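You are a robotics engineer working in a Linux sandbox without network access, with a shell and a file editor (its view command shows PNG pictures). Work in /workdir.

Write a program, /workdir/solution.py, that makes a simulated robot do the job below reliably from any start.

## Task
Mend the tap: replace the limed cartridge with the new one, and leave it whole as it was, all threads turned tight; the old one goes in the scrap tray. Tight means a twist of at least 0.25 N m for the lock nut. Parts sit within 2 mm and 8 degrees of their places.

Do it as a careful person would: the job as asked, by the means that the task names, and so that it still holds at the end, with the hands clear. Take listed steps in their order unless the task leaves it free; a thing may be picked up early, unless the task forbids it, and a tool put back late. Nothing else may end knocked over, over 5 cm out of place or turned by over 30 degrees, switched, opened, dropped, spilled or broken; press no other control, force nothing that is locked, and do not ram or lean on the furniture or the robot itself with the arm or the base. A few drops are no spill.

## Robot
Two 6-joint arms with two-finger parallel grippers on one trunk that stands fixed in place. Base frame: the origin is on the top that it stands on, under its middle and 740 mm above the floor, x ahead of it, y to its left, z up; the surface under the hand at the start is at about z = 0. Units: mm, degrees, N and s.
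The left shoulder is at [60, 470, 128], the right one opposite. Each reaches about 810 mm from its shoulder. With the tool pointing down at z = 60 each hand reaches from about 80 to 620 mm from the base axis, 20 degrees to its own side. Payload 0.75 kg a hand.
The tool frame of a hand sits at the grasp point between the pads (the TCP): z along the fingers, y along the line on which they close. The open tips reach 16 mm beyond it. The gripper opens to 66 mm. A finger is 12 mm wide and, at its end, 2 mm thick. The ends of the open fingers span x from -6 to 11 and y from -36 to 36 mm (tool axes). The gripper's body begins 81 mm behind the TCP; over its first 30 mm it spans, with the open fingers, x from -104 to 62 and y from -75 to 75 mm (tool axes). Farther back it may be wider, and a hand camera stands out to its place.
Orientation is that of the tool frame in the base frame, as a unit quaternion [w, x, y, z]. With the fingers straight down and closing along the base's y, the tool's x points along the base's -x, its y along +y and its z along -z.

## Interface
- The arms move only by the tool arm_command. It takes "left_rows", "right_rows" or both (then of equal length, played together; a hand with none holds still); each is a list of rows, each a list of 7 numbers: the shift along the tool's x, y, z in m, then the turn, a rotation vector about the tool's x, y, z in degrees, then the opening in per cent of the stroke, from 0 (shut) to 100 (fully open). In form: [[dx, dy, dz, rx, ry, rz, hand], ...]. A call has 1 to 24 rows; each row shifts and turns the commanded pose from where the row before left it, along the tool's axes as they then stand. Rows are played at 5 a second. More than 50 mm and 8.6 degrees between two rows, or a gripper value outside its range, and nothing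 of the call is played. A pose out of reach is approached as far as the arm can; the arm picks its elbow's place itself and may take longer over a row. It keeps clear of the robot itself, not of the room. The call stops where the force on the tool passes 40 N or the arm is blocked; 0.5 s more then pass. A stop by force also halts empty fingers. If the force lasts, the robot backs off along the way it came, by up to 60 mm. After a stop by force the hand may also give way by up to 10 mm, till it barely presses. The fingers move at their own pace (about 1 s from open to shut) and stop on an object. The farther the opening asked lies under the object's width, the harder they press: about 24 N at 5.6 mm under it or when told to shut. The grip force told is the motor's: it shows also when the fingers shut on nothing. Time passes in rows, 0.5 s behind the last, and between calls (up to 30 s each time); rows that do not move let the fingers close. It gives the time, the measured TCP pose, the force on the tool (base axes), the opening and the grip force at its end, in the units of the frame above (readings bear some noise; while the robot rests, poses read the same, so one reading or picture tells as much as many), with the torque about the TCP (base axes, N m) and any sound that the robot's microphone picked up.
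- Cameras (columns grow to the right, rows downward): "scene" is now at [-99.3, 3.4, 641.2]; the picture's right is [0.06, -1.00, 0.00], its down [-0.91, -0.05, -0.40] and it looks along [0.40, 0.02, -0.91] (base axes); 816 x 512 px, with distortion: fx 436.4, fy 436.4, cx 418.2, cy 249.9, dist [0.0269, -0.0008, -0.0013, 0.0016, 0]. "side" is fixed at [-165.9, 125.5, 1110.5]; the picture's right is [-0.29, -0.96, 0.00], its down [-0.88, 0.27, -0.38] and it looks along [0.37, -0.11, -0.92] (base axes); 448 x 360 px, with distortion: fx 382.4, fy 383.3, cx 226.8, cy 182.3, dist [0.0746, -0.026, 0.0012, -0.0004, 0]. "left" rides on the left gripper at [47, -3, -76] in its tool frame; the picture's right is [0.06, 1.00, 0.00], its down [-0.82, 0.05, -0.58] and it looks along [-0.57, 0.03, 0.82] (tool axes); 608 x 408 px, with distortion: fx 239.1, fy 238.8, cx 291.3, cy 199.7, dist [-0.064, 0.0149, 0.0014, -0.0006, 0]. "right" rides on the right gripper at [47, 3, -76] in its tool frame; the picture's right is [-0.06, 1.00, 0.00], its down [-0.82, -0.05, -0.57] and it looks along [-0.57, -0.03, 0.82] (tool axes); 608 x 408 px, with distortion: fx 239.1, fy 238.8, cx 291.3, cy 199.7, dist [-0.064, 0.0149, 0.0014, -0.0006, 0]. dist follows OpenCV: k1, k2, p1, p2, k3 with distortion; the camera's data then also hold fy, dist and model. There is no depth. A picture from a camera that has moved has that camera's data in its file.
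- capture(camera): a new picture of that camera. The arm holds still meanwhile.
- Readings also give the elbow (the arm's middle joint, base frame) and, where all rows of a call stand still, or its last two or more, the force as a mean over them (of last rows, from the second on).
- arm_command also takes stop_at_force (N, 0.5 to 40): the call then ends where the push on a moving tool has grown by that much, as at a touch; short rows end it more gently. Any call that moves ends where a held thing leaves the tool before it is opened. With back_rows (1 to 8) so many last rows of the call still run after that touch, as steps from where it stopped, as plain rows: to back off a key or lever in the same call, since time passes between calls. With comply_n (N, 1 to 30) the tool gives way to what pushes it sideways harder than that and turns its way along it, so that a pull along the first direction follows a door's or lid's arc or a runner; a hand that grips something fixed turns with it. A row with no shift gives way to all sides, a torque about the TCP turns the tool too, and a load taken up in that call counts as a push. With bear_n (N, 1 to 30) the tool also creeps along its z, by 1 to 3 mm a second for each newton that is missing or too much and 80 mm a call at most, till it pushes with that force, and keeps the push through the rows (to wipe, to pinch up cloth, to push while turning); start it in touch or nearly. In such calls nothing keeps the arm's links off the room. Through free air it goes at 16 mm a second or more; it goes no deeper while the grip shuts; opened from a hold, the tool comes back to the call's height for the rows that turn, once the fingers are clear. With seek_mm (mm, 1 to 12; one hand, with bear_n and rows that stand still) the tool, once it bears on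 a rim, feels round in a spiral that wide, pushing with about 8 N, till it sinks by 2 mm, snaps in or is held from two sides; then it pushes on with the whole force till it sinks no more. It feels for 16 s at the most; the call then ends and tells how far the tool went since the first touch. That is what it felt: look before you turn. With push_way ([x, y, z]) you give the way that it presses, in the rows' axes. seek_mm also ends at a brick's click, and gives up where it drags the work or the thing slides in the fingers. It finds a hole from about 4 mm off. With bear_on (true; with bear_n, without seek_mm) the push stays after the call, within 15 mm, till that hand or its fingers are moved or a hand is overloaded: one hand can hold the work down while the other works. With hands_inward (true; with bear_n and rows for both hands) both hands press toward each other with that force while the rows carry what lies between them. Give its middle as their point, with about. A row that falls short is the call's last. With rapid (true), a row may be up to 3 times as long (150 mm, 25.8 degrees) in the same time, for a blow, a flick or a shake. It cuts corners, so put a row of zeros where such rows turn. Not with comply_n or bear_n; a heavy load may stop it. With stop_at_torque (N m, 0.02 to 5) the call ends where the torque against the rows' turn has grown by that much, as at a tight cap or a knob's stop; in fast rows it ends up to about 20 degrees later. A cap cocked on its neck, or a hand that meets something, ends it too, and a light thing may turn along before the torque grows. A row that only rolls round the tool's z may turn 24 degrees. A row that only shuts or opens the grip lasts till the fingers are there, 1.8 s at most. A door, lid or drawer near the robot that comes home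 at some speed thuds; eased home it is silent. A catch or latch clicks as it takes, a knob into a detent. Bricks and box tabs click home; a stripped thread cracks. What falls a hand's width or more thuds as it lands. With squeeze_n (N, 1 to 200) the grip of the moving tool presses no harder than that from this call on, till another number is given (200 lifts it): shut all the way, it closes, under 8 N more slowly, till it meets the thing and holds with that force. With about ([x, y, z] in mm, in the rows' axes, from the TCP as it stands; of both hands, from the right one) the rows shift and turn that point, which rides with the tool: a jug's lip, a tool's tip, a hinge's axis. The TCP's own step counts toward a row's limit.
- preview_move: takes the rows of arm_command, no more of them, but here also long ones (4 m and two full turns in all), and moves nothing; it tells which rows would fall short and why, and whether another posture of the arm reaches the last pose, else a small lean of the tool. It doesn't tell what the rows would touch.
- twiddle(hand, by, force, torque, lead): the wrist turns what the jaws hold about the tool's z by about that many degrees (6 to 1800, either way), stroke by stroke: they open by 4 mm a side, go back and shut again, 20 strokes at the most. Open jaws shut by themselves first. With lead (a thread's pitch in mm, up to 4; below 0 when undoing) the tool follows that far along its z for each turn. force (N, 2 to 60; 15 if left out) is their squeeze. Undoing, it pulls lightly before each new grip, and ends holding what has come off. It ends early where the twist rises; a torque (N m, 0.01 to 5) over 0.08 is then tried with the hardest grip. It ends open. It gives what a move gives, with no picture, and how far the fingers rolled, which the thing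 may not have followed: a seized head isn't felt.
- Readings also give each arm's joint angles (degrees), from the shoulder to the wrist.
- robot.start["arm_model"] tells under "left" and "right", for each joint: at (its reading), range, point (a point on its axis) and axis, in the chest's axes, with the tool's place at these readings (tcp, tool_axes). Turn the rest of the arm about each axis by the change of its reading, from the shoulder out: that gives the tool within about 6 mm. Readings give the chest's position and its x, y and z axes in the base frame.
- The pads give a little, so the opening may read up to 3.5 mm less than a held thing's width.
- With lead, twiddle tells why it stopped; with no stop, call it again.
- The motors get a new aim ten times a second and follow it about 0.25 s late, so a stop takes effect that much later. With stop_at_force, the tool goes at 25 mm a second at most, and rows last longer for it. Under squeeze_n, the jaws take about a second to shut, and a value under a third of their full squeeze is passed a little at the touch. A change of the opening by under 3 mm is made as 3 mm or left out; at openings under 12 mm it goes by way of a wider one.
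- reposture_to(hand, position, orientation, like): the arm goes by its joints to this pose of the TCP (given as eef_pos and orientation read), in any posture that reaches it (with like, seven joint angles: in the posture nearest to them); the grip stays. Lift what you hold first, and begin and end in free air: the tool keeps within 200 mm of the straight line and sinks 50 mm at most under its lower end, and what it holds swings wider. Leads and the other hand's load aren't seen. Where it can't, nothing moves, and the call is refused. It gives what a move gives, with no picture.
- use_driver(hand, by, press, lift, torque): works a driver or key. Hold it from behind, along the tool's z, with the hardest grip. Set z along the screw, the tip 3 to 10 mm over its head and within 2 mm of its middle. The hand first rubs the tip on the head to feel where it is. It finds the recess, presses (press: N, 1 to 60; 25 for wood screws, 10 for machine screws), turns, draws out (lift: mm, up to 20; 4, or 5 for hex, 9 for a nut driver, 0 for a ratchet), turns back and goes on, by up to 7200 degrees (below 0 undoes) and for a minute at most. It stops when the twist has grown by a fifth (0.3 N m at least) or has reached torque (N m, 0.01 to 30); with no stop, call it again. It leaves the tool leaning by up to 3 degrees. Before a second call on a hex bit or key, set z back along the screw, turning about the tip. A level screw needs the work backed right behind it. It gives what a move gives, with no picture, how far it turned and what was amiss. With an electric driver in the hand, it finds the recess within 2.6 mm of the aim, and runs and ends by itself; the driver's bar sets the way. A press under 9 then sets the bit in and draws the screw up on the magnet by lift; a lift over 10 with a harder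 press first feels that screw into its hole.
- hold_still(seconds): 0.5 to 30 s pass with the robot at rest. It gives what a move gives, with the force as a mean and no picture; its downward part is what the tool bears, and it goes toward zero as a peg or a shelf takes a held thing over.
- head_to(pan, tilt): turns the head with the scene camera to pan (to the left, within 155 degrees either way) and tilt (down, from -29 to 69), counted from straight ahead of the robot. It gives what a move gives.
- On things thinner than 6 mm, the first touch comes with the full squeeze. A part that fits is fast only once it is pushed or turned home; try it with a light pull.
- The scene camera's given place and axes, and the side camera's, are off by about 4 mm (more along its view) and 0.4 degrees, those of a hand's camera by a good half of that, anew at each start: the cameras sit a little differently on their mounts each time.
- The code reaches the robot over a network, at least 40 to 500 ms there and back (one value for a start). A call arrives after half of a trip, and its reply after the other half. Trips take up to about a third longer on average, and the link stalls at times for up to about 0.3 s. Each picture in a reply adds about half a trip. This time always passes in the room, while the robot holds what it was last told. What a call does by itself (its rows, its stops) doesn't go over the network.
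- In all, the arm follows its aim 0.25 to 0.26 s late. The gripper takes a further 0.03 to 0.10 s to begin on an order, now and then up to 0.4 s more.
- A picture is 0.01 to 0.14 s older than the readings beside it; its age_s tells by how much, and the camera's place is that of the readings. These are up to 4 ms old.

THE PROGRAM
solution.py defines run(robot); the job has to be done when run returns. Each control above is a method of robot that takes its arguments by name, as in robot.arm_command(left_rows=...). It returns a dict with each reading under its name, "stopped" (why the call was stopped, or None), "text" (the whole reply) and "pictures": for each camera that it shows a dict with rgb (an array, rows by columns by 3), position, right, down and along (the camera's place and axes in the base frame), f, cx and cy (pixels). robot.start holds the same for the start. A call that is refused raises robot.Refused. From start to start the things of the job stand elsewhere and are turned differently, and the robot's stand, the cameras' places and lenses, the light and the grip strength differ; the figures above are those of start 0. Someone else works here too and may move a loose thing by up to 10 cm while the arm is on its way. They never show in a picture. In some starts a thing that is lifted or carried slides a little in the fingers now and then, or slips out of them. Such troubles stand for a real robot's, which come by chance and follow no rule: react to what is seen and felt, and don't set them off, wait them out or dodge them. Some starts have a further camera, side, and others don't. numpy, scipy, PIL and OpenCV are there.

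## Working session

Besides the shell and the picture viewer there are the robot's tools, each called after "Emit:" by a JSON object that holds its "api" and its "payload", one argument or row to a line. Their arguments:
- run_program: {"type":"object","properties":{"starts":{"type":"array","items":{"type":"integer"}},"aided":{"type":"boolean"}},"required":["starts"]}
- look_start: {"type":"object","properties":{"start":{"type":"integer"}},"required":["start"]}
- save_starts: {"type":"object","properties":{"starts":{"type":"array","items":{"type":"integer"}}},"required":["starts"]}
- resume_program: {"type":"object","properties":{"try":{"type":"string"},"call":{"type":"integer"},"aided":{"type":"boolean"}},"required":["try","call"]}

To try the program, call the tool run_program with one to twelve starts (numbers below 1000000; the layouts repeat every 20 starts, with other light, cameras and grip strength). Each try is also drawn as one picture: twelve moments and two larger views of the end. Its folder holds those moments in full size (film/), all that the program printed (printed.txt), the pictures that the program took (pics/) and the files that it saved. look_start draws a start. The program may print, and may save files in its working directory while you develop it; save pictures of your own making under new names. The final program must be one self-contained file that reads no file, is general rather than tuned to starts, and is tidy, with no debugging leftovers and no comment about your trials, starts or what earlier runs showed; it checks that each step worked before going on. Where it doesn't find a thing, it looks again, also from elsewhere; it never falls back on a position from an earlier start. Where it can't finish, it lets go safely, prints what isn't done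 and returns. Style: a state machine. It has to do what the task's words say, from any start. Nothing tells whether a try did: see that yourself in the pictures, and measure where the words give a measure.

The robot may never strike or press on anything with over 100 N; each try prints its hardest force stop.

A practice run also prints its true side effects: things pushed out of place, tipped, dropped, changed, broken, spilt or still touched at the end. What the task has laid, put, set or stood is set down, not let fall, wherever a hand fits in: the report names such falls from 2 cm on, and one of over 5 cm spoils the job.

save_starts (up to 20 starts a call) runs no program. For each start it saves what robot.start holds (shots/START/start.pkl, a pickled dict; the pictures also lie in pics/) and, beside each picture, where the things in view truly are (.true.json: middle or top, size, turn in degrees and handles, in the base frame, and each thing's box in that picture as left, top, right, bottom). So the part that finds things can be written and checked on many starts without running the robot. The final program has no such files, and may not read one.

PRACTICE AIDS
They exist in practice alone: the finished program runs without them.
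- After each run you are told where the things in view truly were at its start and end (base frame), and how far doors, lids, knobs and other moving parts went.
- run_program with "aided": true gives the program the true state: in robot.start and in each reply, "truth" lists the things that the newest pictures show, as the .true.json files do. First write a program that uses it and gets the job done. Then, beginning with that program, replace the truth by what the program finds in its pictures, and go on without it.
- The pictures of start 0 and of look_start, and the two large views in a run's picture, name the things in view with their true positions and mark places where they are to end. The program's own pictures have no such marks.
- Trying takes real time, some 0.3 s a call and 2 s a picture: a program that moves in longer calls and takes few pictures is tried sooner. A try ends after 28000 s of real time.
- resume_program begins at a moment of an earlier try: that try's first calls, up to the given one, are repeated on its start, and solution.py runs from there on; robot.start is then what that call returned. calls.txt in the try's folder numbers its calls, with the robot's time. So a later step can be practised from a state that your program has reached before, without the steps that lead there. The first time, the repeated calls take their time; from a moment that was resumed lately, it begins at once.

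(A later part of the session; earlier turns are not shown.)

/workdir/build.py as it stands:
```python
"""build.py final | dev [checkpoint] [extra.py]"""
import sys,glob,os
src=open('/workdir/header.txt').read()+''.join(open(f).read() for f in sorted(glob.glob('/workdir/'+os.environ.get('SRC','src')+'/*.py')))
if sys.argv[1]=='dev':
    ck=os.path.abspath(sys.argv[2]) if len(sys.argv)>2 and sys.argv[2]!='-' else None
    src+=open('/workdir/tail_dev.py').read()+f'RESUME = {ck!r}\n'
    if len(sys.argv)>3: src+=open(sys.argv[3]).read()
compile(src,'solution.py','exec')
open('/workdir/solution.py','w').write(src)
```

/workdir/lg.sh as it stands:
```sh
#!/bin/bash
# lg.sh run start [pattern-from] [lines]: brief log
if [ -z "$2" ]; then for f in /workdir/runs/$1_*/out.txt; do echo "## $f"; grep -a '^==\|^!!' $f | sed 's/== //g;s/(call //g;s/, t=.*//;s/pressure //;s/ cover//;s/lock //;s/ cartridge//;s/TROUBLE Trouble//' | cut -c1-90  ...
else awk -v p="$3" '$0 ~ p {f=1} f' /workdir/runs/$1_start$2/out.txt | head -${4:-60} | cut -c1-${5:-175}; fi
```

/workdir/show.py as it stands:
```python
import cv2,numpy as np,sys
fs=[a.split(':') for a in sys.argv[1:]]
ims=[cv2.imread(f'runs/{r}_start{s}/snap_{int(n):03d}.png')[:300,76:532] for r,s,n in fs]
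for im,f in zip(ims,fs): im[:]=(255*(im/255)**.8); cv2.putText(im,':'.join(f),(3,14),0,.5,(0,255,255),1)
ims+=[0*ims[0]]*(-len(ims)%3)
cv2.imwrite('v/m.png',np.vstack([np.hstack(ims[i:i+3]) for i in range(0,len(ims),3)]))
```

```bash
cd /workdir && ./lg.sh 077 815 '== fetch lock' 22 160 | sed 's/  */ /g;s/{.*//'; ./lg.sh 077 | grep -A1 '818' | tail -1; ./lg.sh 077 818 '== fetch lever' 150 160 | sed 's/  */ /g;s/{.*//' | grep -v ' r2 \| l2 \|opening=66' | head -90
```

```text
== fetch lock nut (call 324, t=611)
 [325] l1 opening=66 [-1.3 0.4 140.1][0.5 0.8] y179.7 F=[ 0 1 -1] Mz=-0.04 w=66.1 
 [326] l5 [-1. 0. 183.1][0.4 0.8] y179.7 F=[-1 1 -3] Mz=0.08 w=66.1 
 [327] l11 [45.9 288.4 182.6][0.2 -1.1] y180.0 F=[ 3 -3 1] Mz=0.06 w=66.1 
 [329] LOOK lock nut=[ 68.5 288.9 15. ]/-43.0/t0
 sight_round lock nut: [72.4 287.7 -1.8][-0. -0.] y-0.1 
 [330] l2 [70. 289.1 179.9][-0.6 -0.3] y179.8 F=[-4 1 -2] Mz=0.1 w=66.1 
 [331] l8 sforce=12 [71.9 287.1 69.3][0. 0.] y179.5 F=[1 0 2] Mz=-0.04 w=66.1 
 [333] LOOK lock nut=[ 68.5 288.9 15. ]/-43.0/t0
 sight_round lock nut: [72.5 287.4 -0.3][-0. -0.] y-0.1 
 [334] l1 opening=65 [71.5 287.4 68.7][-0. 0.1] y179.5 F=[1 0 2] Mz=-0.03 w=66.1 
 [335] l2 sforce=12 [71.9 287.3 50.5][0.3 0.1] y180.0 F=[0 1 4] Mz=-0.07 w=65.7 
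 [337] LOOK lock nut=[ 68.5 288.9 15. ]/-43.0/t0
 sight_round lock nut: [72.7 287.4 -0.2][-0. -0.] y-0.1 
 [338] l3 sforce=12 [75.7 284.7 49.9][1.3 -0.9] y179.9 F=[2 0 1] Mz=0.02 w=66.1 STOP row 3 (left hand): the force on the tool changed by as 
 [339] l3 sforce=15 [76.2 284.7 50.2][1.3 -0.6] y180.0 F=[-1 1 1] Mz=0.0 w=66.1 STOP row 3 (left hand): the force on the tool changed by as 
 [340] l3 sforce=19 [76.5 283.1 49.8][1.3 -1.] y179.7 F=[1 0 1] Mz=-0.06 w=65.7 STOP row 3 (left hand): the force on the tool changed by as 
!! TROUBLE Trouble something is in the way to the lock nut
== recover lock nut (call 340, t=638)
 [341] l1 opening=79.7 [76.5 283.1 49.9][1.3 -1.] y179.7 F=[1 0 1] Mz=-0.07 w=66.1 
 [342] l14 [76.2 283.2 182.4][1.5 -1.2] y179.7 F=[ 0 0 -2] Mz=0.06 w=66.1 
== search_table lock nut (call 342, t=644)
look_round lever 0;survey lever 0;pull lever 26;park lever 34;!! TROUBLE Slip the lever slipped;after_slip lever 38;search_table lever 41;pull dome 58;park dome 68;unscrew nut 79;pull nut 128;park nut 136;pull ring 147;park ring 161;pull limed 172;scrap limed 181;fetch limed 193;scrap limed 214;check_tray limed 233;fetch new 239;fit new 258;inspect new 281;fetch ring 285;fit ring 306;inspect ring 320;square_stem ring 320;fetch nut 330;fit nut 348;tighten nut 362;fetch dome 406;fit dome 426;inspect dome 444;fetch lever 444;park lever 464;!!  the lever has yet to be stood up;recover lever 476;search_table lever 477;fetch lever 485;turn_over lever 502;fetch lever 523;!! TROUBLE Slip the lever slipped;after_slip lever 540;search_table lever 543;fetch lever 561;fit lever 579;park lever 582;!!  the lever has to be taken anew;recover lever 593;search_table lever 594;fetch lever 602;fit lever 620;inspect lever 635;finish  639;
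== fetch lever (call 444, t=798)
 [446] l8 [-2.7 1.3 176.4][-0.4 1.1] y-179.3 F=[ 2 -1 -3] Mz=0.05 w=65.9 
 [447] l8 [32.9 -159.3 181.7][0.1 0.2] y-175.4 F=[-4 7 -2] Mz=-0.11 w=65.9 
 [449] LOOK tap lever=[ 26.8 -158.7 12. ]/-86.0/t176
 sight_fallen lever: [-5.5 -157.1 -2.1][0.2 0.] y5.4 
 [450] l3 [-7.2 -158.3 178.7][-0.3 0.8] y-175.0 F=[ 4 -8 1] Mz=-0.03 w=65.9 
 [451] l8 sforce=12 [-5.3 -157. 72.3][0.3 -0.5] y-174.1 F=[ 0 -1 2] Mz=-0.09 w=65.9 
 [453] LOOK tap lever=[ 26.8 -158.7 12. ]/-86.0/t176
 sight_fallen lever: [-5.3 -160. -2.3][-1. -0.2] y8.2 
 [454] l1 opening=61 [-5.2 -156.4 70.7][0.2 -0.4] y-173.9 F=[ 1 -2 1] Mz=-0.07 w=61.0 
 [457] LOOK tap lever=[ 26.8 -158.7 12. ]/-86.0/t176
 sight_fallen lever: [-7.3 -160. -3.5][-0.6 -0.] y3.5 
 [458] l3 sforce=12 [-8.9 -160.7 28.6][-0.1 -0.1] y-175.8 F=[ 0 -1 2] Mz=0.1 w=61.0 
 [463] l1 opening=0 [-10.2 -161. 20.7][-0.1 -0.3] y-177.3 F=[0 0 1] Mz=0.02 w=43.3 
 [464] l17 [-10.8 -158.7 174.2][-0.5 0.4] y-177.2 F=[ 0 0 -5] Mz=-0.05 w=43.3 
== park lever (call 464, t=832)
 [465] l3 [-39.3 -132.5 184.1][0.1 -0.3] y179.3 F=[ 4 -7 0] Mz=0.02 w=43.3 
 [466] l13 sforce=12 [-40.2 -133.7 38.6][0.2 -0.7] y179.2 F=[1 0 2] Mz=-0.01 w=43.3 
 [475] l1 opening=61 [-39. -132.4 20.6][0.5 -0.2] y179.2 F=[-1 1 0] Mz=0.0 w=61.2 
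 [476] l17 [-39.3 -132.3 178.4][0.3 -0.] y179.3 F=[ 0 -2 -3] Mz=0.04 w=61.2 
!! TROUBLE Trouble the lever has yet to be stood up
== recover lever (call 476, t=878)
 [477] l1 opening=75.2 [-38.9 -132.1 179.3][0.3 -0.] y179.3 F=[ 1 -1 -2] Mz=0.06 w=65.9 
== search_table lever (call 477, t=879)
 [479] l3 [4.9 -131.2 183.7][-0.1 -0.5] y-179.5 F=[-4 6 -2] Mz=0.05 w=65.9 
 [481] LOOK tap lever=[ -2.2 -134.7 12. ]/-89.0/t176
 sight_dots lever: None
 sight_fallen lever: [-34.4 -132.5 -0.1][0.6 0.] y-0.6 
 sight_fallen lever: None 
 sight_fallen lever: None 
 identify tipped 180/0 [-34.2 -132.5 -0.1][0. 0.] y-0.6
 [483] l13 [-21.4 -95.7 181.6][-0.1 0.3] y-109.8 F=[ 5 -5 1] Mz=-0.07 w=65.9 
 [485] LOOK tap lever=[ -2.2 -134.7 12. ]/-89.0/t176
 sight_dots lever: None
 sight_fallen lever: [-34.7 -133. -1.2][0.6 -0.] y1.0 
 sight_fallen lever: None 
 sight_fallen lever: None 
 identify tipped 180/0 [-34.4 -133. -1.2][0. 0.] y1.0
== fetch lever (call 485, t=892)
 [487] l13 [4.6 -132.8 184.2][0.1 -0.] y-178.9 F=[-5 5 -2] Mz=0.06 w=65.9 
 [489] LOOK tap lever=[ -2.2 -134.7 12. ]/-89.0/t176
 sight_fallen lever: [-34.8 -131. -2.7][-0.2 0.] y2.4 
 [490] l8 [-43. -130.8 180.5][37.1 1.4] y-177.6 F=[ 2 -5 0] Mz=0.01 w=65.9 
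 [491] l8 sforce=12 [-42.1 -130.3 65.9][36.9 1.6] y-177.5 F=[ 0 -1 2] Mz=0.01 w=65.9 
 [493] LOOK tap lever=[ -2.2 -134.7 12. ]/-89.0/t176
 sight_fallen lever: [-32.2 -132.2 -2.4][-0.9 -0.1] y1.5 
 [494] l1 opening=61 [-41.8 -129.3 63.9][36.9 1.8] y-177.3 F=[0 0 2] Mz=-0.04 w=61.0 
 [497] LOOK tap lever=[ -2.2 -134.7 12. ]/-89.0/t176
 sight_fallen lever: [-32.2 -133.1 -1.3][-0.5 0.] y1.8 
 [498] l3 sforce=12 [-39.4 -133. 27.][36.8 1.4] y-178.0 F=[ 0 -1 2] Mz=0.05 w=61.0 
 [502] l1 opening=0 [-38.8 -133.8 20.7][37. 1.1] y-178.4 F=[0 1 0] Mz=-0.04 w=43.3 
== turn_over lever (call 502, t=923)
 [503] l24 [-34.8 -131.8 110.5][4.6 0.4] y-177.9 F=[-2 6 -2] Mz=0.06 w=43.3 
 [504] l24 [-5. -133.4 64.3][-42.4 -1.4] y-178.2 F=[ 5 -6 0] Mz=-0.01 w=42.8 
 [505] l15 [17.2 -130.3 29.8][-33.7 -1.3] y-178.0 F=[-6 5 -1] Mz=0.04 w=42.7 
 [513] l1 opening=54.8 [15.4 -131.4 26.2][-35.2 -1.3] y-178.5 F=[-4 5 0] Mz=-0.01 w=54.7 
 [514] l16 [30.4 -132.6 82.8][-0.3 -0.1] y-178.7 F=[ 5 -6 -1] Mz=-0.03 w=54.7 
 [516] l11 [29.6 -130.6 181.][-0.2 0.5] y-178.2 F=[ 1 0 -3] Mz=-0.05 w=65.7 
 [519] LOOK tap lever=[ -27.2 -141.7 17. ]/-77.0/t0
 sight_dots lever: [9.5 -131.1 -0.1][0. 0.] y13.0
 identify tipped 0/0 [9.5 -131.1 -0.1][0. 0.] y13.0
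 [521] l13 [22.5 -95.5 181.][0.1 0.1] y-108.5 F=[ 5 -5 1] Mz=-0.08 w=65.7 
 [523] LOOK tap lever=[ -27.2 -141.7 17. ]/-77.0/t0
 sight_dots lever: [9.4 -130.9 -0.4][0. 0.] y14.0
 identify tipped 0/0 [9.4 -130.9 -0.4][0. 0.] y14.0
== fetch lever (call 523, t=965)
 [525] l10 [-18.3 -137.6 183.4][0.1 0.] y-165.7 F=[-3 6 -2] Mz=0.09 w=65.7 
 [527] LOOK tap lever=[ -27.2 -141.7 17. ]/-77.0/t0
 sight_dots lever: [9.1 -131. 0.3][0. 0.] y12.9
 [529] l8 sforce=12 [7.9 -132.4 71.8][0.1 -0.1] y-167.2 F=[ 1 -1 2] Mz=0.06 w=65.7 
 [531] LOOK tap lever=[ -27.2 -141.7 17. ]/-77.0/t0
 sight_dots lever: [9.9 -131.8 -0.2][0. 0.] y13.2
 [532] l1 opening=61 [7.7 -132.1 71.][0.1 -0.1] y-167.2 F=[ 0 -1 3] Mz=-0.06 w=60.8 
 [535] LOOK tap lever=[ -27.2 -141.7 17. ]/-77.0/t0
 sight_dots lever: [9.9 -131.9 -0.6][0. 0.] y13.2
 [536] l4 sforce=12 [8.9 -132.2 26.5][-0.2 0.6] y-166.7 F=[0 0 1] Mz=0.04 w=60.8 
 [539] l1 opening=0 [9.3 -133.4 19.6][-0. 0.4] y-166.7 F=[0 0 2] Mz=0.01 w=43.0 
 [540] l17 [9.3 -132.7 178.2][-0.4 1.] y-166.6 F=[ 0 0 -3] Mz=0.11 w=4.3 STOP row 17 (left hand): the held thing left the tool; the c 
!! TROUBLE Slip the lever slipped
== after_slip lever (call 540, t=995)
 [541] l1 opening=0 [9.6 -132.4 175.9][-0.4 1.] y-166.4 F=[ 2 -2 2] Mz=-0.07 w=0.0 
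 [542] l1 opening=49 [8.3 -130.8 173.5][-0.7 1.6] y-166.2 F=[0 0 1] Mz=-0.06 w=49.0 
 [543] l3 [8.1 -129.4 191.9][-1. 2.1] y-166.2 F=[-2 3 -3] Mz=-0.06 w=49.0 
== search_table lever (call 543, t=1000)
 [545] l3 [51.4 -122.3 180.3][-0.5 0.4] y-166.1 F=[-5 5 -3] Mz=0.05 w=65.9 
 [547] LOOK tap lever=[ 181.8 -140.7 17. ]/52.0/t0
 sight_dots lever: None
 sight_fallen lever: None 
 sight_fallen lever: None 
 sight_fallen lever: None 
```

```bash
cd /workdir && ./lg.sh 077 815 '== search_table lock' 40 160 | sed 's/  */ /g;s/{.*//' | grep -v 'opening=66'; grep -a "^34[0-9]\|^38[0-9]" runs/077_start815/calls.txt | cut -c1-200 | head -3; python3 show.py 077:815:329 077:815:333 077:815:337
```

```text
== search_table lock nut (call 342, t=644)
 [344] l3 [114.3 289.2 182.1][-0. 0.2] y-179.8 F=[-4 1 -2] Mz=0.07 w=66.1 
 [346] LOOK lock nut=[ 68.5 288.9 15. ]/-43.0/t0
 sight_round lock nut: [72. 287.5 -2.2][-0. 0.1] y-0.1 
 sight_fallen lock nut: None 
 sight_round lock nut: None 
 identify tipped 0/0 [72. 287.6 -2.2][0. 0.] y-0.1
 [348] l15 [62.6 262.2 183.6][0.1 -0.1] y-110.1 F=[ 4 -3 1] Mz=-0.07 w=66.1 
 [350] LOOK lock nut=[ 68.5 288.9 15. ]/-43.0/t0
 sight_round lock nut: [72.4 287.4 -2.][-0. -0.] y-0.1 
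 sight_fallen lock nut: None 
 sight_round lock nut: None 
 identify tipped 0/0 [72.4 287.4 -2.][0. 0.] y-0.1
== fetch lock nut (call 350, t=657)
 [352] l14 [47.6 288.2 183.3][0.2 -0.4] y-180.0 F=[ 4 -3 1] Mz=0.07 w=66.1 
 [354] LOOK lock nut=[ 68.5 288.9 15. ]/-43.0/t0
 sight_round lock nut: [72.5 287.6 -2.][-0. -0.] y-0.1 
 [355] l2 [71.9 287.9 180.4][-0.1 0.1] y-179.9 F=[-3 3 -2] Mz=0.02 w=66.1 
 [356] l8 sforce=12 [70.1 286.5 68.2][0.1 0.1] y179.2 F=[ 0 -1 2] Mz=-0.01 w=66.1 
 [358] LOOK lock nut=[ 68.5 288.9 15. ]/-43.0/t0
 sight_round lock nut: [72.6 287.4 -0.3][-0. 0.] y-0.1 
 [359] l1 opening=65 [69.7 286.7 67.5][0. 0.2] y179.2 F=[0 0 2] Mz=-0.04 w=66.1 
 [360] l2 sforce=12 [71.8 288. 49.4][-0.1 -0.1] y-179.9 F=[ 1 -2 3] Mz=0.06 w=66.1 
 [362] LOOK lock nut=[ 68.5 288.9 15. ]/-43.0/t0
 sight_round lock nut: [72.5 287. 0.1][0. 0.] y-0.1 
 [363] l3 sforce=12 [70.9 286.4 30.7][-0.2 0.2] y-179.9 F=[0 0 2] Mz=-0.01 w=66.1 
 [364] l2 [70.8 287.1 28.4][0. 0.3] y179.9 F=[1 0 2] Mz=-0.01 w=66.1 
 [365] l2 [71.2 286.3 26.][-0. 0.3] y179.8 F=[0 0 2] Mz=0.02 w=66.1 
 [366] l2 [70.9 286.5 24.][0. 0.3] y179.8 F=[1 1 2] Mz=0.08 w=66.1 
 [367] l1 opening=0 [71.1 286.5 23.8][0.1 0.3] y179.8 F=[2 1 0] Mz=-0.04 w=47.1 
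 [368] l17 [69.2 287.8 179.6][0.2 0.2] y179.6 F=[ 0 -1 -4] Mz=0.04 w=47.1 
== fit lock nut (call 368, t=692)
 [369] l11 [-2.5 0.4 179.1][0.2 0.8] y179.9 F=[-2 9 -3] Mz=-0.09 w=47.1 
 [371] LOOK lock nut=[ -4.5 0.9 169. ]/-42.0/t1
 sight_round lock nut: [1.9 0.1 23.2][0.4 -0.2] y180.0 
 [372] l2 [-0.8 0.1 179.2][0.4 0.7] y179.9 F=[ 2 -7 0] Mz=0.06 w=47.1 
 [373] l9 sforce=12 [-2. -1.1 139.4][0.5 -0.1] y179.6 F=[ 2 -1 1] Mz=-0.01 w=47.1 
340 638.5 s arm_command
341 639.9 s arm_command
342 643.7 s arm_command
```

View /workdir/v/m.png

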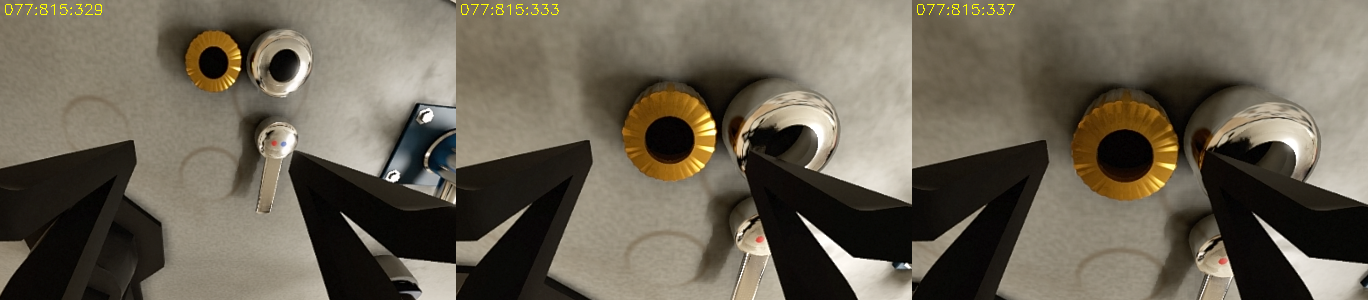

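```bash
cd /workdir && rm -rf src_v13 && cp -r src src_v13 && python3 build.py dev -
```

```text
(no output)
```

Emit:
{"api": "run_program", "payload": {
  "starts": [858,800,801,802,803,805,806,807,808,809,810,878],
  "aided": true
}}

```text
start 858: the program ran to its end; ended at 816 s after 479 calls; force stops 0; side effects: none; picture: runs/078_start858/film.png
truly, at the start (base frame, mm): cartridge middle [312.0, 359.0, 40.0], turned -54.0 degrees; dome cover middle [288.0, 220.0, 95.0], turned -90.0 degrees; tap lever middle [254.0, 220.0, 132.0], turned -90.0 degrees; scrap tray top [284.0, -93.0, 4.0], turned -127.0 degrees; toilet roll middle [468.0, -400.0, 49.0], turned -11.0 degrees; leaflet middle [545.0, 284.0, 133.0], turned -75.0 degrees
truly, at the end (base frame, mm): cartridge middle [288.0, 220.0, 93.0], turned -90.0 degrees; dome cover middle [288.0, 220.0, 95.0], turned -91.0 degrees; tap lever middle [254.0, 219.0, 132.0], turned -90.0 degrees; limed cartridge middle [285.0, -93.0, 44.0], turned -89.0 degrees; scrap tray top [284.0, -93.0, 4.0], turned -127.0 degrees; toilet roll middle [468.0, -400.0, 49.0], turned -11.0 degrees; leaflet middle [545.0, 284.0, 133.0], turned -75.0 degrees
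The lever is on the table.
The dome cover is on the table.
The lock nut is on the table.
The pressure ring is on the table.
The limed cartridge is in the tray.
The new cartridge is on the tap.
The pressure ring is on the tap.
The lock nut is on the tap.
The dome cover is on the tap.
The lever is on the tap.
The tap is mended.

start 800: the program ran to its end; ended at 930 s after 483 calls; force stops 0; side effects: none; picture: runs/078_start800/film.png
truly, at the start (base frame, mm): cartridge middle [274.0, 257.0, 40.0], turned 58.0 degrees; dome cover middle [238.0, 170.0, 95.0], turned -90.0 degrees; tap lever middle [204.0, 170.0, 132.0], turned -90.0 degrees; scrap tray top [226.0, -127.0, 4.0], turned -107.0 degrees; toilet roll middle [418.0, -450.0, 49.0], turned -11.0 degrees; leaflet middle [485.0, 219.0, 133.0], turned -103.0 degrees
truly, at the end (base frame, mm): cartridge middle [238.0, 170.0, 93.0], turned -90.0 degrees; dome cover middle [237.0, 170.0, 95.0], turned -91.0 degrees; tap lever middle [204.0, 170.0, 132.0], turned -90.0 degrees; limed cartridge middle [226.0, -118.0, 44.0], turned -92.0 degrees; scrap tray top [226.0, -127.0, 4.0], turned -107.0 degrees; toilet roll middle [418.0, -450.0, 49.0], turned -11.0 degrees; leaflet middle [485.0, 219.0, 133.0], turned -103.0 degrees
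The lever is on the table.
The dome cover is on the table.
The lock nut is on the table.
The pressure ring is on the table.
The limed cartridge is in the tray.
The new cartridge is on the tap.
The pressure ring is on the tap.
The lock nut is on the tap.
The dome cover is on the tap.
The lever is on the tap.
The tap is mended.

start 801: the program ran to its end; ended at 1514 s after 781 calls; force stops 0; side effects: none; picture: runs/078_start801/film.png
truly, at the start (base frame, mm): cartridge middle [276.0, 255.0, 40.0], turned -128.0 degrees; dome cover middle [238.0, 120.0, 95.0], turned -90.0 degrees; tap lever middle [204.0, 120.0, 132.0], turned -90.0 degrees; scrap tray top [247.0, -105.0, 4.0], turned -116.0 degrees; toilet roll middle [418.0, -500.0, 49.0], turned -11.0 degrees; leaflet middle [469.0, 132.0, 133.0], turned -85.0 degrees; airer arm middle [498.0, -220.0, 6.0], turned 6.0 degrees
truly, at the end (base frame, mm): cartridge middle [238.0, 120.0, 93.0], turned -90.0 degrees; dome cover middle [238.0, 121.0, 95.0], turned 16.0 degrees; tap lever middle [204.0, 120.0, 132.0], turned -90.0 degrees; limed cartridge middle [251.0, -107.0, 44.0], turned -84.0 degrees; scrap tray top [247.0, -105.0, 4.0], turned -116.0 degrees; toilet roll middle [418.0, -500.0, 49.0], turned -11.0 degrees; airer arm middle [498.0, -220.0, 6.0], turned 6.0 degrees; leaflet middle [469.0, 132.0, 133.0], turned -85.0 degrees
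The lever is on the table.
Setback: the dome cover slipped.
The dome cover is on the table.
The lock nut is on the table.
The pressure ring is on the table.
The limed cartridge is in the tray.
The new cartridge is on the tap.
The pressure ring is on the tap.
The lock nut is on the tap.
Setback: the dome cover is no longer where it was.
Setback: the dome cover is no longer where it was.
Setback: the dome cover is no longer where it was.
Setback: the dome cover is no longer where it was.
Setback: the dome cover is no longer where it was.
Setback: the dome cover has yet to be stood up.
The dome cover is on the tap.
The lever is on the tap.
The tap is mended.

start 802: the program ran to its end; ended at 890 s after 480 calls; force stops 0; side effects: none; picture: runs/078_start802/film.png
truly, at the start (base frame, mm): cartridge middle [270.0, 116.0, 40.0], turned -53.0 degrees; dome cover middle [388.0, 70.0, 95.0], turned -90.0 degrees; tap lever middle [354.0, 70.0, 132.0], turned -90.0 degrees; scrap tray top [255.0, -80.0, 4.0], turned -121.0 degrees; scrap tray middle [255.0, -80.0, 15.0], turned -121.0 degrees; leaflet middle [635.0, 14.0, 133.0], turned -91.0 degrees
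truly, at the end (base frame, mm): cartridge middle [388.0, 70.0, 93.0], turned -90.0 degrees; dome cover middle [388.0, 70.0, 95.0], turned -89.0 degrees; tap lever middle [354.0, 70.0, 132.0], turned -90.0 degrees; limed cartridge middle [259.0, -83.0, 44.0], turned -89.0 degrees; scrap tray top [255.0, -80.0, 4.0], turned -121.0 degrees; toilet roll middle [568.0, -550.0, 49.0], turned -11.0 degrees
The lever is on the table.
The dome cover is on the table.
The lock nut is on the table.
The pressure ring is on the table.
The limed cartridge is in the tray.
The new cartridge is on the tap.
The pressure ring is on the tap.
The lock nut is on the tap.
The dome cover is on the tap.
The lever is on the tap.
The tap is mended.

start 803: the program ran to its end; ended at 913 s after 504 calls; force stops 0; side effects: none; picture: runs/078_start803/film.png
truly, at the start (base frame, mm): cartridge middle [199.0, 155.0, 40.0], turned 49.0 degrees; dome cover middle [338.0, 120.0, 95.0], turned -90.0 degrees; tap lever middle [304.0, 120.0, 132.0], turned -90.0 degrees; scrap tray top [249.0, -147.0, 4.0], turned -61.0 degrees; scrap tray middle [249.0, -147.0, 15.0], turned -61.0 degrees; leaflet middle [564.0, 68.0, 133.0], turned -98.0 degrees
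truly, at the end (base frame, mm): cartridge middle [338.0, 120.0, 93.0], turned -89.0 degrees; dome cover middle [337.0, 120.0, 95.0], turned -90.0 degrees; tap lever middle [304.0, 119.0, 132.0], turned -89.0 degrees; limed cartridge middle [254.0, -151.0, 44.0], turned -91.0 degrees; scrap tray top [249.0, -147.0, 4.0], turned -61.0 degrees; toilet roll middle [518.0, -500.0, 49.0], turned -11.0 degrees; scrap tray middle [249.0, -147.0, 15.0], turned -61.0 degrees
The lever is on the table.
The dome cover is on the table.
The lock nut is on the table.
Setback: the cartridge came up with the ring.
The pressure ring is on the table.
The limed cartridge is in the tray.
The new cartridge is on the tap.
The pressure ring is on the tap.
The lock nut is on the tap.
The dome cover is on the tap.
The lever is on the tap.
The tap is mended.

start 805: the program ran to its end; ended at 960 s after 564 calls; force stops 0; side effects: none; picture: runs/078_start805/film.png
truly, at the start (base frame, mm): cartridge middle [145.0, 218.0, 40.0], turned 123.0 degrees; dome cover middle [238.0, 170.0, 95.0], turned -90.0 degrees; tap lever middle [204.0, 170.0, 132.0], turned -90.0 degrees; scrap tray top [151.0, -110.0, 4.0], turned -93.0 degrees; toilet roll middle [418.0, -450.0, 49.0], turned -11.0 degrees; leaflet middle [468.0, 186.0, 133.0], turned -97.0 degrees
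truly, at the end (base frame, mm): cartridge middle [238.0, 170.0, 93.0], turned -90.0 degrees; dome cover middle [238.0, 169.0, 95.0], turned -90.0 degrees; tap lever middle [204.0, 170.0, 132.0], turned -90.0 degrees; limed cartridge middle [148.0, -95.0, 21.0], turned 90.0 degrees; scrap tray top [151.0, -110.0, 4.0], turned -93.0 degrees; toilet roll middle [418.0, -450.0, 49.0], turned -11.0 degrees; leaflet middle [468.0, 186.0, 133.0], turned -97.0 degrees
The lever is on the table.
The dome cover is on the table.
The lock nut is on the table.
The pressure ring is on the table.
Setback: the limed cartridge slipped.
The limed cartridge is in the tray.
Setback: the new cartridge has to be taken anew.
The new cartridge is on the tap.
The pressure ring is on the tap.
The lock nut is on the tap.
The dome cover is on the tap.
The lever is on the tap.
The tap is mended.

start 806: the program ran to its end; ended at 830 s after 463 calls; force stops 0; side effects: none; picture: runs/078_start806/film.png
truly, at the start (base frame, mm): cartridge middle [94.0, 196.0, 40.0], turned -95.0 degrees; dome cover middle [188.0, 70.0, 95.0], turned -90.0 degrees; tap lever middle [154.0, 70.0, 132.0], turned -90.0 degrees; scrap tray top [91.0, -208.0, 4.0], turned -79.0 degrees; toilet roll middle [368.0, -550.0, 49.0], turned -11.0 degrees; leaflet middle [424.0, -1.0, 133.0], turned -81.0 degrees; airer arm middle [448.0, -270.0, 6.0], turned 6.0 degrees
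truly, at the end (base frame, mm): cartridge middle [188.0, 70.0, 93.0], turned -90.0 degrees; dome cover middle [187.0, 70.0, 95.0], turned -90.0 degrees; tap lever middle [154.0, 70.0, 132.0], turned -91.0 degrees; limed cartridge middle [98.0, -208.0, 44.0], turned -93.0 degrees; scrap tray top [91.0, -208.0, 4.0], turned -79.0 degrees; toilet roll middle [368.0, -550.0, 49.0], turned -11.0 degrees; airer arm middle [448.0, -270.0, 6.0], turned 6.0 degrees; scrap tray middle [91.0, -208.0, 15.0], turned -79.0 degrees
The lever is on the table.
The dome cover is on the table.
The lock nut is on the table.
The pressure ring is on the table.
The limed cartridge is in the tray.
The new cartridge is on the tap.
The pressure ring is on the tap.
The lock nut is on the tap.
The dome cover is on the tap.
The lever is on the tap.
The tap is mended.

start 807: the program ran to its end; ended at 933 s after 461 calls; force stops 0; side effects: none; picture: runs/078_start807/film.png
truly, at the start (base frame, mm): cartridge middle [195.0, 272.0, 40.0], turned -146.0 degrees; dome cover middle [288.0, 120.0, 95.0], turned -90.0 degrees; tap lever middle [254.0, 120.0, 132.0], turned -90.0 degrees; scrap tray top [219.0, -97.0, 4.0], turned -109.0 degrees; toilet roll middle [468.0, -500.0, 49.0], turned -11.0 degrees; leaflet middle [523.0, 124.0, 133.0], turned -98.0 degrees
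truly, at the end (base frame, mm): cartridge middle [288.0, 120.0, 93.0], turned -90.0 degrees; dome cover middle [288.0, 121.0, 95.0], turned -90.0 degrees; tap lever middle [254.0, 120.0, 132.0], turned -90.0 degrees; limed cartridge middle [222.0, -95.0, 44.0], turned -92.0 degrees; scrap tray top [219.0, -97.0, 4.0], turned -109.0 degrees; toilet roll middle [468.0, -500.0, 49.0], turned -11.0 degrees; airer arm middle [548.0, -220.0, 6.0], turned 6.0 degrees
The lever is on the table.
The dome cover is on the table.
The lock nut is on the table.
The pressure ring is on the table.
The limed cartridge is in the tray.
The new cartridge is on the tap.
The pressure ring is on the tap.
The lock nut is on the tap.
The dome cover is on the tap.
The lever is on the tap.
The tap is mended.

start 808: the program ran to its end; ended at 788 s after 476 calls; force stops 0; side effects: none; picture: runs/078_start808/film.png
truly, at the start (base frame, mm): cartridge middle [293.0, 163.0, 40.0], turned 29.0 degrees; dome cover middle [188.0, 70.0, 95.0], turned -90.0 degrees; tap lever middle [154.0, 70.0, 132.0], turned -90.0 degrees; scrap tray top [21.0, -180.0, 4.0], turned -129.0 degrees; toilet roll middle [368.0, -550.0, 49.0], turned -11.0 degrees; leaflet middle [443.0, 102.0, 133.0], turned -90.0 degrees; airer arm middle [448.0, -270.0, 6.0], turned 6.0 degrees
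truly, at the end (base frame, mm): cartridge middle [188.0, 70.0, 93.0], turned -90.0 degrees; dome cover middle [188.0, 71.0, 95.0], turned -89.0 degrees; tap lever middle [154.0, 70.0, 132.0], turned -90.0 degrees; limed cartridge middle [10.0, -168.0, 44.0], turned -84.0 degrees; scrap tray top [21.0, -180.0, 4.0], turned -129.0 degrees; toilet roll middle [368.0, -550.0, 49.0], turned -11.0 degrees; airer arm middle [448.0, -270.0, 6.0], turned 6.0 degrees; leaflet middle [443.0, 102.0, 133.0], turned -90.0 degrees
The lever is on the table.
The dome cover is on the table.
The lock nut is on the table.
The pressure ring is on the table.
The limed cartridge is in the tray.
The new cartridge is on the tap.
The pressure ring is on the tap.
The lock nut is on the tap.
The dome cover is on the tap.
The lever is on the tap.
The tap is mended.

start 809: the program ran to its end; ended at 755 s after 448 calls; force stops 0; side effects: none; picture: runs/078_start809/film.png
truly, at the start (base frame, mm): cartridge middle [340.0, 116.0, 40.0], turned 75.0 degrees; dome cover middle [238.0, 170.0, 95.0], turned -90.0 degrees; tap lever middle [204.0, 170.0, 132.0], turned -90.0 degrees; scrap tray top [231.0, -19.0, 4.0], turned -109.0 degrees; toilet roll middle [418.0, -450.0, 49.0], turned -11.0 degrees; leaflet middle [529.0, 116.0, 133.0], turned -87.0 degrees; scrap tray middle [231.0, -19.0, 15.0], turned -109.0 degrees
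truly, at the end (base frame, mm): cartridge middle [238.0, 170.0, 93.0], turned -88.0 degrees; dome cover middle [238.0, 170.0, 95.0], turned -98.0 degrees; tap lever middle [204.0, 169.0, 132.0], turned -88.0 degrees; limed cartridge middle [235.0, -21.0, 44.0], turned -90.0 degrees; scrap tray top [231.0, -19.0, 4.0], turned -109.0 degrees; toilet roll middle [418.0, -450.0, 49.0], turned -11.0 degrees
The lever is on the table.
The dome cover is on the table.
The lock nut is on the table.
The pressure ring is on the table.
The limed cartridge is in the tray.
The new cartridge is on the tap.
The pressure ring is on the tap.
The lock nut is on the tap.
Setback: the dome cover is no longer where it was.
The dome cover is on the tap.
The lever is on the tap.
The tap is mended.

start 810: the program ran to its end; ended at 892 s after 466 calls; force stops 0; side effects: none; picture: runs/078_start810/film.png
truly, at the start (base frame, mm): cartridge middle [240.0, 143.0, 40.0], turned 48.0 degrees; dome cover middle [338.0, 170.0, 95.0], turned -90.0 degrees; tap lever middle [304.0, 170.0, 132.0], turned -90.0 degrees; scrap tray top [167.0, -73.0, 4.0], turned -87.0 degrees; toilet roll middle [518.0, -450.0, 49.0], turned -11.0 degrees; leaflet middle [567.0, 106.0, 133.0], turned -86.0 degrees
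truly, at the end (base frame, mm): cartridge middle [338.0, 170.0, 93.0], turned -90.0 degrees; dome cover middle [338.0, 170.0, 95.0], turned -89.0 degrees; tap lever middle [304.0, 170.0, 132.0], turned -90.0 degrees; limed cartridge middle [172.0, -71.0, 44.0], turned -90.0 degrees; scrap tray top [167.0, -73.0, 4.0], turned -87.0 degrees; toilet roll middle [518.0, -450.0, 49.0], turned -11.0 degrees
The lever is on the table.
The dome cover is on the table.
The lock nut is on the table.
The pressure ring is on the table.
The limed cartridge is in the tray.
Setback: the new cartridge has to be taken anew.
The new cartridge is on the tap.
The pressure ring is on the tap.
The lock nut is on the tap.
The dome cover is on the tap.
The lever is on the tap.
The tap is mended.

start 878: the program ran to its end; ended at 799 s after 479 calls; force stops 0; side effects: none; picture: runs/078_start878/film.png
truly, at the start (base frame, mm): cartridge middle [312.0, 359.0, 40.0], turned -54.0 degrees; dome cover middle [288.0, 220.0, 95.0], turned -90.0 degrees; tap lever middle [254.0, 220.0, 132.0], turned -90.0 degrees; scrap tray top [284.0, -93.0, 4.0], turned -127.0 degrees; toilet roll middle [468.0, -400.0, 49.0], turned -11.0 degrees; leaflet middle [545.0, 284.0, 133.0], turned -75.0 degrees
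truly, at the end (base frame, mm): cartridge middle [288.0, 220.0, 93.0], turned -90.0 degrees; dome cover middle [287.0, 220.0, 95.0], turned -90.0 degrees; tap lever middle [254.0, 220.0, 132.0], turned -90.0 degrees; limed cartridge middle [288.0, -94.0, 44.0], turned -88.0 degrees; scrap tray top [284.0, -93.0, 4.0], turned -127.0 degrees; toilet roll middle [468.0, -400.0, 49.0], turned -11.0 degrees; leaflet middle [545.0, 284.0, 133.0], turned -75.0 degrees
The lever is on the table.
The dome cover is on the table.
Setback: the lock nut slipped.
The lock nut is on the table.
The pressure ring is on the table.
The limed cartridge is in the tray.
The new cartridge is on the tap.
The pressure ring is on the tap.
The lock nut is on the tap.
The dome cover is on the tap.
The lever is on the tap.
The tap is mended.
```

```bash
cd /workdir; ./lg.sh 078 801 '== fetch dome' 190 160 | sed 's/  */ /g;s/{.*//' | grep -v ' r2 \| l2 \|opening=66' | head -130
```

```text
== fetch dome cover (call 417, t=751)
 [419] l9 [1.3 -0.9 182.2][0.2 -0.1] y59.1 F=[ 0 0 -3] Mz=-0.07 w=64.5 
 [420] l24 [-14.9 46.4 184.6][0.2 -0.4] y-80.9 F=[ 2 -6 1] Mz=0.04 w=64.5 
 [421] l18 [-25.3 81.1 184.1][0.4 -0.7] y179.8 F=[ 1 -4 2] Mz=0.06 w=64.5 
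 [423] LOOK dome cover=[-3.2 77.1 24. ]/165.0/t166
 sight_round dome cover: [-1.8 70.5 -7.][0. 0.1] y-0.5 
 [424] l24 [-14.1 78.6 182.4][0.7 -13.4] y-29.3 F=[ 3 -4 1] Mz=-0.03 w=64.5 
 [425] l21 [-3.3 77.3 181.1][3.8 -23.1] y99.5 F=[ 2 -2 1] Mz=-0.1 w=64.5 
 [426] l8 sforce=12 [-4.2 74.2 68.4][3.3 -22.9] y99.1 F=[2 0 2] Mz=0.01 w=64.5 
 [428] LOOK dome cover=[-3.2 77.1 24. ]/165.0/t166
 sight_round dome cover: None 
!! TROUBLE Trouble the dome cover is no longer where it was
== recover dome cover (call 428, t=784)
 [429] l1 opening=78.5 [-4.3 74.5 66.7][3.4 -22.8] y99.1 F=[ 2 -1 1] Mz=-0.04 w=64.5 
 [430] l12 [-6.2 76.1 180.1][3.2 -22.9] y99.2 F=[ 0 0 -3] Mz=-0.01 w=64.5 
== search_table dome cover (call 430, t=788)
 [432] l24 [16.3 71.9 181.5][0.9 -11.3] y-48.2 F=[-4 3 -2] Mz=0.07 w=64.5 
 [433] l23 [39.2 69.5 182.1][-0. 0.] y179.4 F=[-3 3 -3] Mz=0.1 w=64.5 
 [435] LOOK dome cover=[-3.2 77.1 24. ]/165.0/t166
 sight_round dome cover: None 
 sight_fallen dome cover: None 
 sight_round dome cover: None 
 identify None
 [437] l13 [13.8 108.7 183.3][0.4 0.1] y-110.2 F=[ 3 -4 2] Mz=-0.07 w=64.5 
 [439] LOOK dome cover=[-3.2 77.1 24. ]/165.0/t166
 sight_round dome cover: None 
 sight_fallen dome cover: None 
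 sight_round dome cover: None 
 identify None
 [440] l11 [68.3 354.3 287.1][-0.5 -1.1] y-44.8 F=[-3 0 -4] Mz=-0.05 w=64.5 
 new_things [[18, 93], [-154, 117], [62, -135]]
 [443] l24 [61.8 146.1 201.6][0.1 1.] y-153.0 F=[-4 3 -1] Mz=0.05 w=64.5 
 [444] l7 [59.9 94.5 178.9][0.3 1.] y179.7 F=[-3 4 -1] Mz=0.08 w=64.5 
 [446] LOOK dome cover=[-3.2 77.1 24. ]/165.0/t166
 sight_round dome cover: [-17.9 81.3 -0.2][-0. 0.1] y-0.5 
 sight_fallen dome cover: None 
 sight_round dome cover: [-0.6 78.3 0.4][-0. -0.] y-0.5 
 identify tipped 180/0 [-0.6 78.3 0.4][0. 0.] y-0.5
 [448] l15 [-8.8 53.4 181.9][0.3 0.4] y-110.7 F=[ 2 -3 1] Mz=-0.06 w=64.5 
 [450] LOOK dome cover=[-3.2 77.1 24. ]/165.0/t166
 sight_round dome cover: None 
 sight_fallen dome cover: None 
 sight_round dome cover: [-0.8 70.3 -0.4][-0. -0.] y-0.5 
 identify None
 [452] l24 [0.9 92.7 183.2][0.2 -0.2] y36.6 F=[ 2 -5 2] Mz=-0.05 w=64.5 
 [453] l8 [4. 104.6 182.1][0.2 -0.4] y79.7 F=[ 3 -4 2] Mz=-0.05 w=64.5 
 [455] LOOK dome cover=[-3.2 77.1 24. ]/165.0/t166
 sight_round dome cover: [-1.4 66.4 -1.1][0. 0.] y-0.5 
 sight_fallen dome cover: None 
 sight_round dome cover: [-0.9 77.7 2.][0. -0.] y-0.5 
 identify tipped 0/0 [-1.4 66.4 -1.1][0. 0.] y-0.5
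 [457] l15 [23.7 65.9 180.6][-0.2 0.4] y-0.7 F=[-3 4 -2] Mz=0.04 w=64.5 
 [459] LOOK dome cover=[-3.2 77.1 24. ]/165.0/t166
 sight_round dome cover: None 
 sight_fallen dome cover: None 
 sight_round dome cover: [-1. 81.1 -0.8][-0. -0.1] y-0.5 
 identify tipped 180/0 [-1. 81. -0.8][0. 0.] y-0.5
== fetch dome cover (call 459, t=856)
 [461] l24 [-18.2 78.6 182.8][0.1 -0.2] y-149.4 F=[ 2 -3 0] Mz=0.07 w=64.5 
 [462] l6 [-26.8 80.8 183.][0.2 0.] y179.5 F=[ 2 -4 2] Mz=0.02 w=64.5 
 [464] LOOK dome cover=[-3.2 77.1 24. ]/165.0/t166
 sight_round dome cover: [-1.7 70.8 -6.7][0.1 0.3] y-0.5 
 [465] l24 [-12.8 79.3 184.1][0.4 -13.4] y-29.3 F=[ 3 -4 1] Mz=-0.09 w=64.5 
 [466] l21 [-1.3 77.5 183.6][3.9 -23.1] y99.9 F=[ 4 -4 1] Mz=-0.06 w=64.5 
 [467] l8 sforce=12 [-3.3 74.5 69.4][3.6 -23.] y99.1 F=[0 0 3] Mz=-0.02 w=64.5 
 [469] LOOK dome cover=[-3.2 77.1 24. ]/165.0/t166
 sight_round dome cover: None 
!! TROUBLE Trouble the dome cover is no longer where it was
== recover dome cover (call 469, t=886)
 [470] l1 opening=78.5 [-3.8 74.8 68.8][3.6 -23.] y99.0 F=[1 0 3] Mz=0.04 w=64.5 
 [471] l12 [-5. 76.8 180.9][3.7 -23.2] y99.3 F=[ 0 1 -4] Mz=-0.04 w=64.5 
== search_table dome cover (call 471, t=890)
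 [473] l24 [17.4 73.4 181.7][0.9 -11.6] y-48.3 F=[-2 3 -1] Mz=0.08 w=64.5 
 [474] l23 [38.8 69.6 181.4][-0.1 0.2] y179.2 F=[-3 4 -1] Mz=0.12 w=64.5 
 [476] LOOK dome cover=[-3.2 77.1 24. ]/165.0/t166
 sight_round dome cover: None 
 sight_fallen dome cover: None 
 sight_round dome cover: None 
 identify None
 [478] l13 [13.7 109.1 183.7][0.1 -0.1] y-110.5 F=[ 3 -4 2] Mz=-0.02 w=64.5 
 [480] LOOK dome cover=[-3.2 77.1 24. ]/165.0/t166
 sight_round dome cover: None 
 sight_fallen dome cover: None 
 sight_round dome cover: [-1.3 70.6 0.1][0. 0.1] y-0.5 
 identify tipped 180/0 [-1.3 70.6 0.1][0. 0.] y-0.5
 [482] l24 [6.4 99.6 181.][0. -0.] y27.8 F=[-1 3 -1] Mz=-0.07 w=64.5 
 [483] l10 [2.7 95. 180.6][-0. 0.1] y79.7 F=[-2 4 -1] Mz=-0.02 w=64.5 
 [485] LOOK dome cover=[-3.2 77.1 24. ]/165.0/t166
 sight_round dome cover: [-1.3 64.7 -0.5][-0. -0.1] y-0.5 
 sight_fallen dome cover: None 
 sight_round dome cover: [-0.8 77.7 1.9][-0.1 0.] y-0.5 
 identify tipped 0/0 [-1.4 64.7 -0.5][0. 0.] y-0.5
 [487] l15 [25.5 65.7 182.][-0. 0.2] y-0.3 F=[-4 3 -3] Mz=0.05 w=64.5 
 [489] LOOK dome cover=[-3.2 77.1 24. ]/165.0/t166
 sight_round dome cover: None 
 sight_fallen dome cover: None 
 sight_round dome cover: [-1. 77.6 2.9][-0.1 0.1] y-0.5 
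 identify None
 [491] l24 [-18.6 64.9 183.6][0.3 -0.1] y-149.1 F=[ 3 -4 0] Mz=0.06 w=64.5 
 [492] l6 [-28.1 64.4 184.2][0.4 -0.3] y179.6 F=[ 2 -5 2] Mz=0.07 w=64.5 
 [494] LOOK dome cover=[-3.2 77.1 24. ]/165.0/t166
 sight_round dome cover: None 
 sight_fallen dome cover: None 
 sight_round dome cover: [-1.2 70.3 -1.1][-0.1 -0.] y-0.5 
 identify tipped 180/0 [-1.3 70.3 -1.1][0. 0.] y-0.5
== fetch dome cover (call 494, t=946)
 [498] LOOK dome cover=[-3.2 77.1 24. ]/165.0/t166
 sight_round dome cover: [-2. 71. -9.][0. 0.1] y-0.5 
 [499] l24 [-13.3 74.5 182.7][0.5 -13.2] y-29.2 F=[ 2 -4 1] Mz=-0.1 w=64.5 
 [500] l21 [-3. 77.5 182.][3.8 -23.] y99.4 F=[ 2 -3 1] Mz=-0.1 w=64.5 
 [501] l8 sforce=12 [-3.8 75.3 66.7][3.6 -23.3] y99.6 F=[1 0 2] Mz=-0.01 w=64.5 
 [503] LOOK dome cover=[-3.2 77.1 24. ]/165.0/t166
 sight_round dome cover: None 
!! TROUBLE Trouble the dome cover is no longer where it was
== recover dome cover (call 503, t=970)
 [504] l1 opening=78.5 [-4.5 75.6 65.8][3.6 -23.2] y99.6 F=[1 0 2] Mz=-0.02 w=64.5 
 [505] l13 [-6. 76.1 180.9][3.6 -23.2] y99.5 F=[ 1 1 -2] Mz=-0.03 w=64.5 
== search_table dome cover (call 505, t=975)
 [507] l24 [-46.8 80.5 180.5][-0.6 -10.3] y-57.4 F=[-1 3 -2] Mz=0.08 w=64.5 
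 [508] l20 [-78.5 83.6 182.][0.1 0.7] y-179.7 F=[-2 4 -3] Mz=0.06 w=64.5 
 [510] LOOK dome cover=[-3.2 77.1 24. ]/165.0/t166
 sight_dots lever: [-117.9 85.4 -0.3][0. 0.] y-0.9
 identify tipped 0/0 [-117.9 85.4 -0.3][0. 0.] y-0.9
 [512] l13 [-103.5 122.4 184.1][0.4 -0.6] y-110.3 F=[ 2 -3 2] Mz=-0.06 w=64.5 
 [514] LOOK dome cover=[-3.2 77.1 24. ]/165.0/t166
 sight_dots lever: [-118.3 86. -0.2][0. 0.] y0.2
 identify tipped 0/0 [-118.3 86. -0.2][0. 0.] y0.2
 [516] l16 [38.6 72.2 179.5][-0.3 0.3] y-179.9 F=[-4 4 -3] Mz=0.04 w=64.5 
 [518] LOOK dome cover=[-3.2 77.1 24. ]/165.0/t166
 sight_round dome cover: [-16.1 81.2 1.2][-0.1 -0.1] y-0.5 
```

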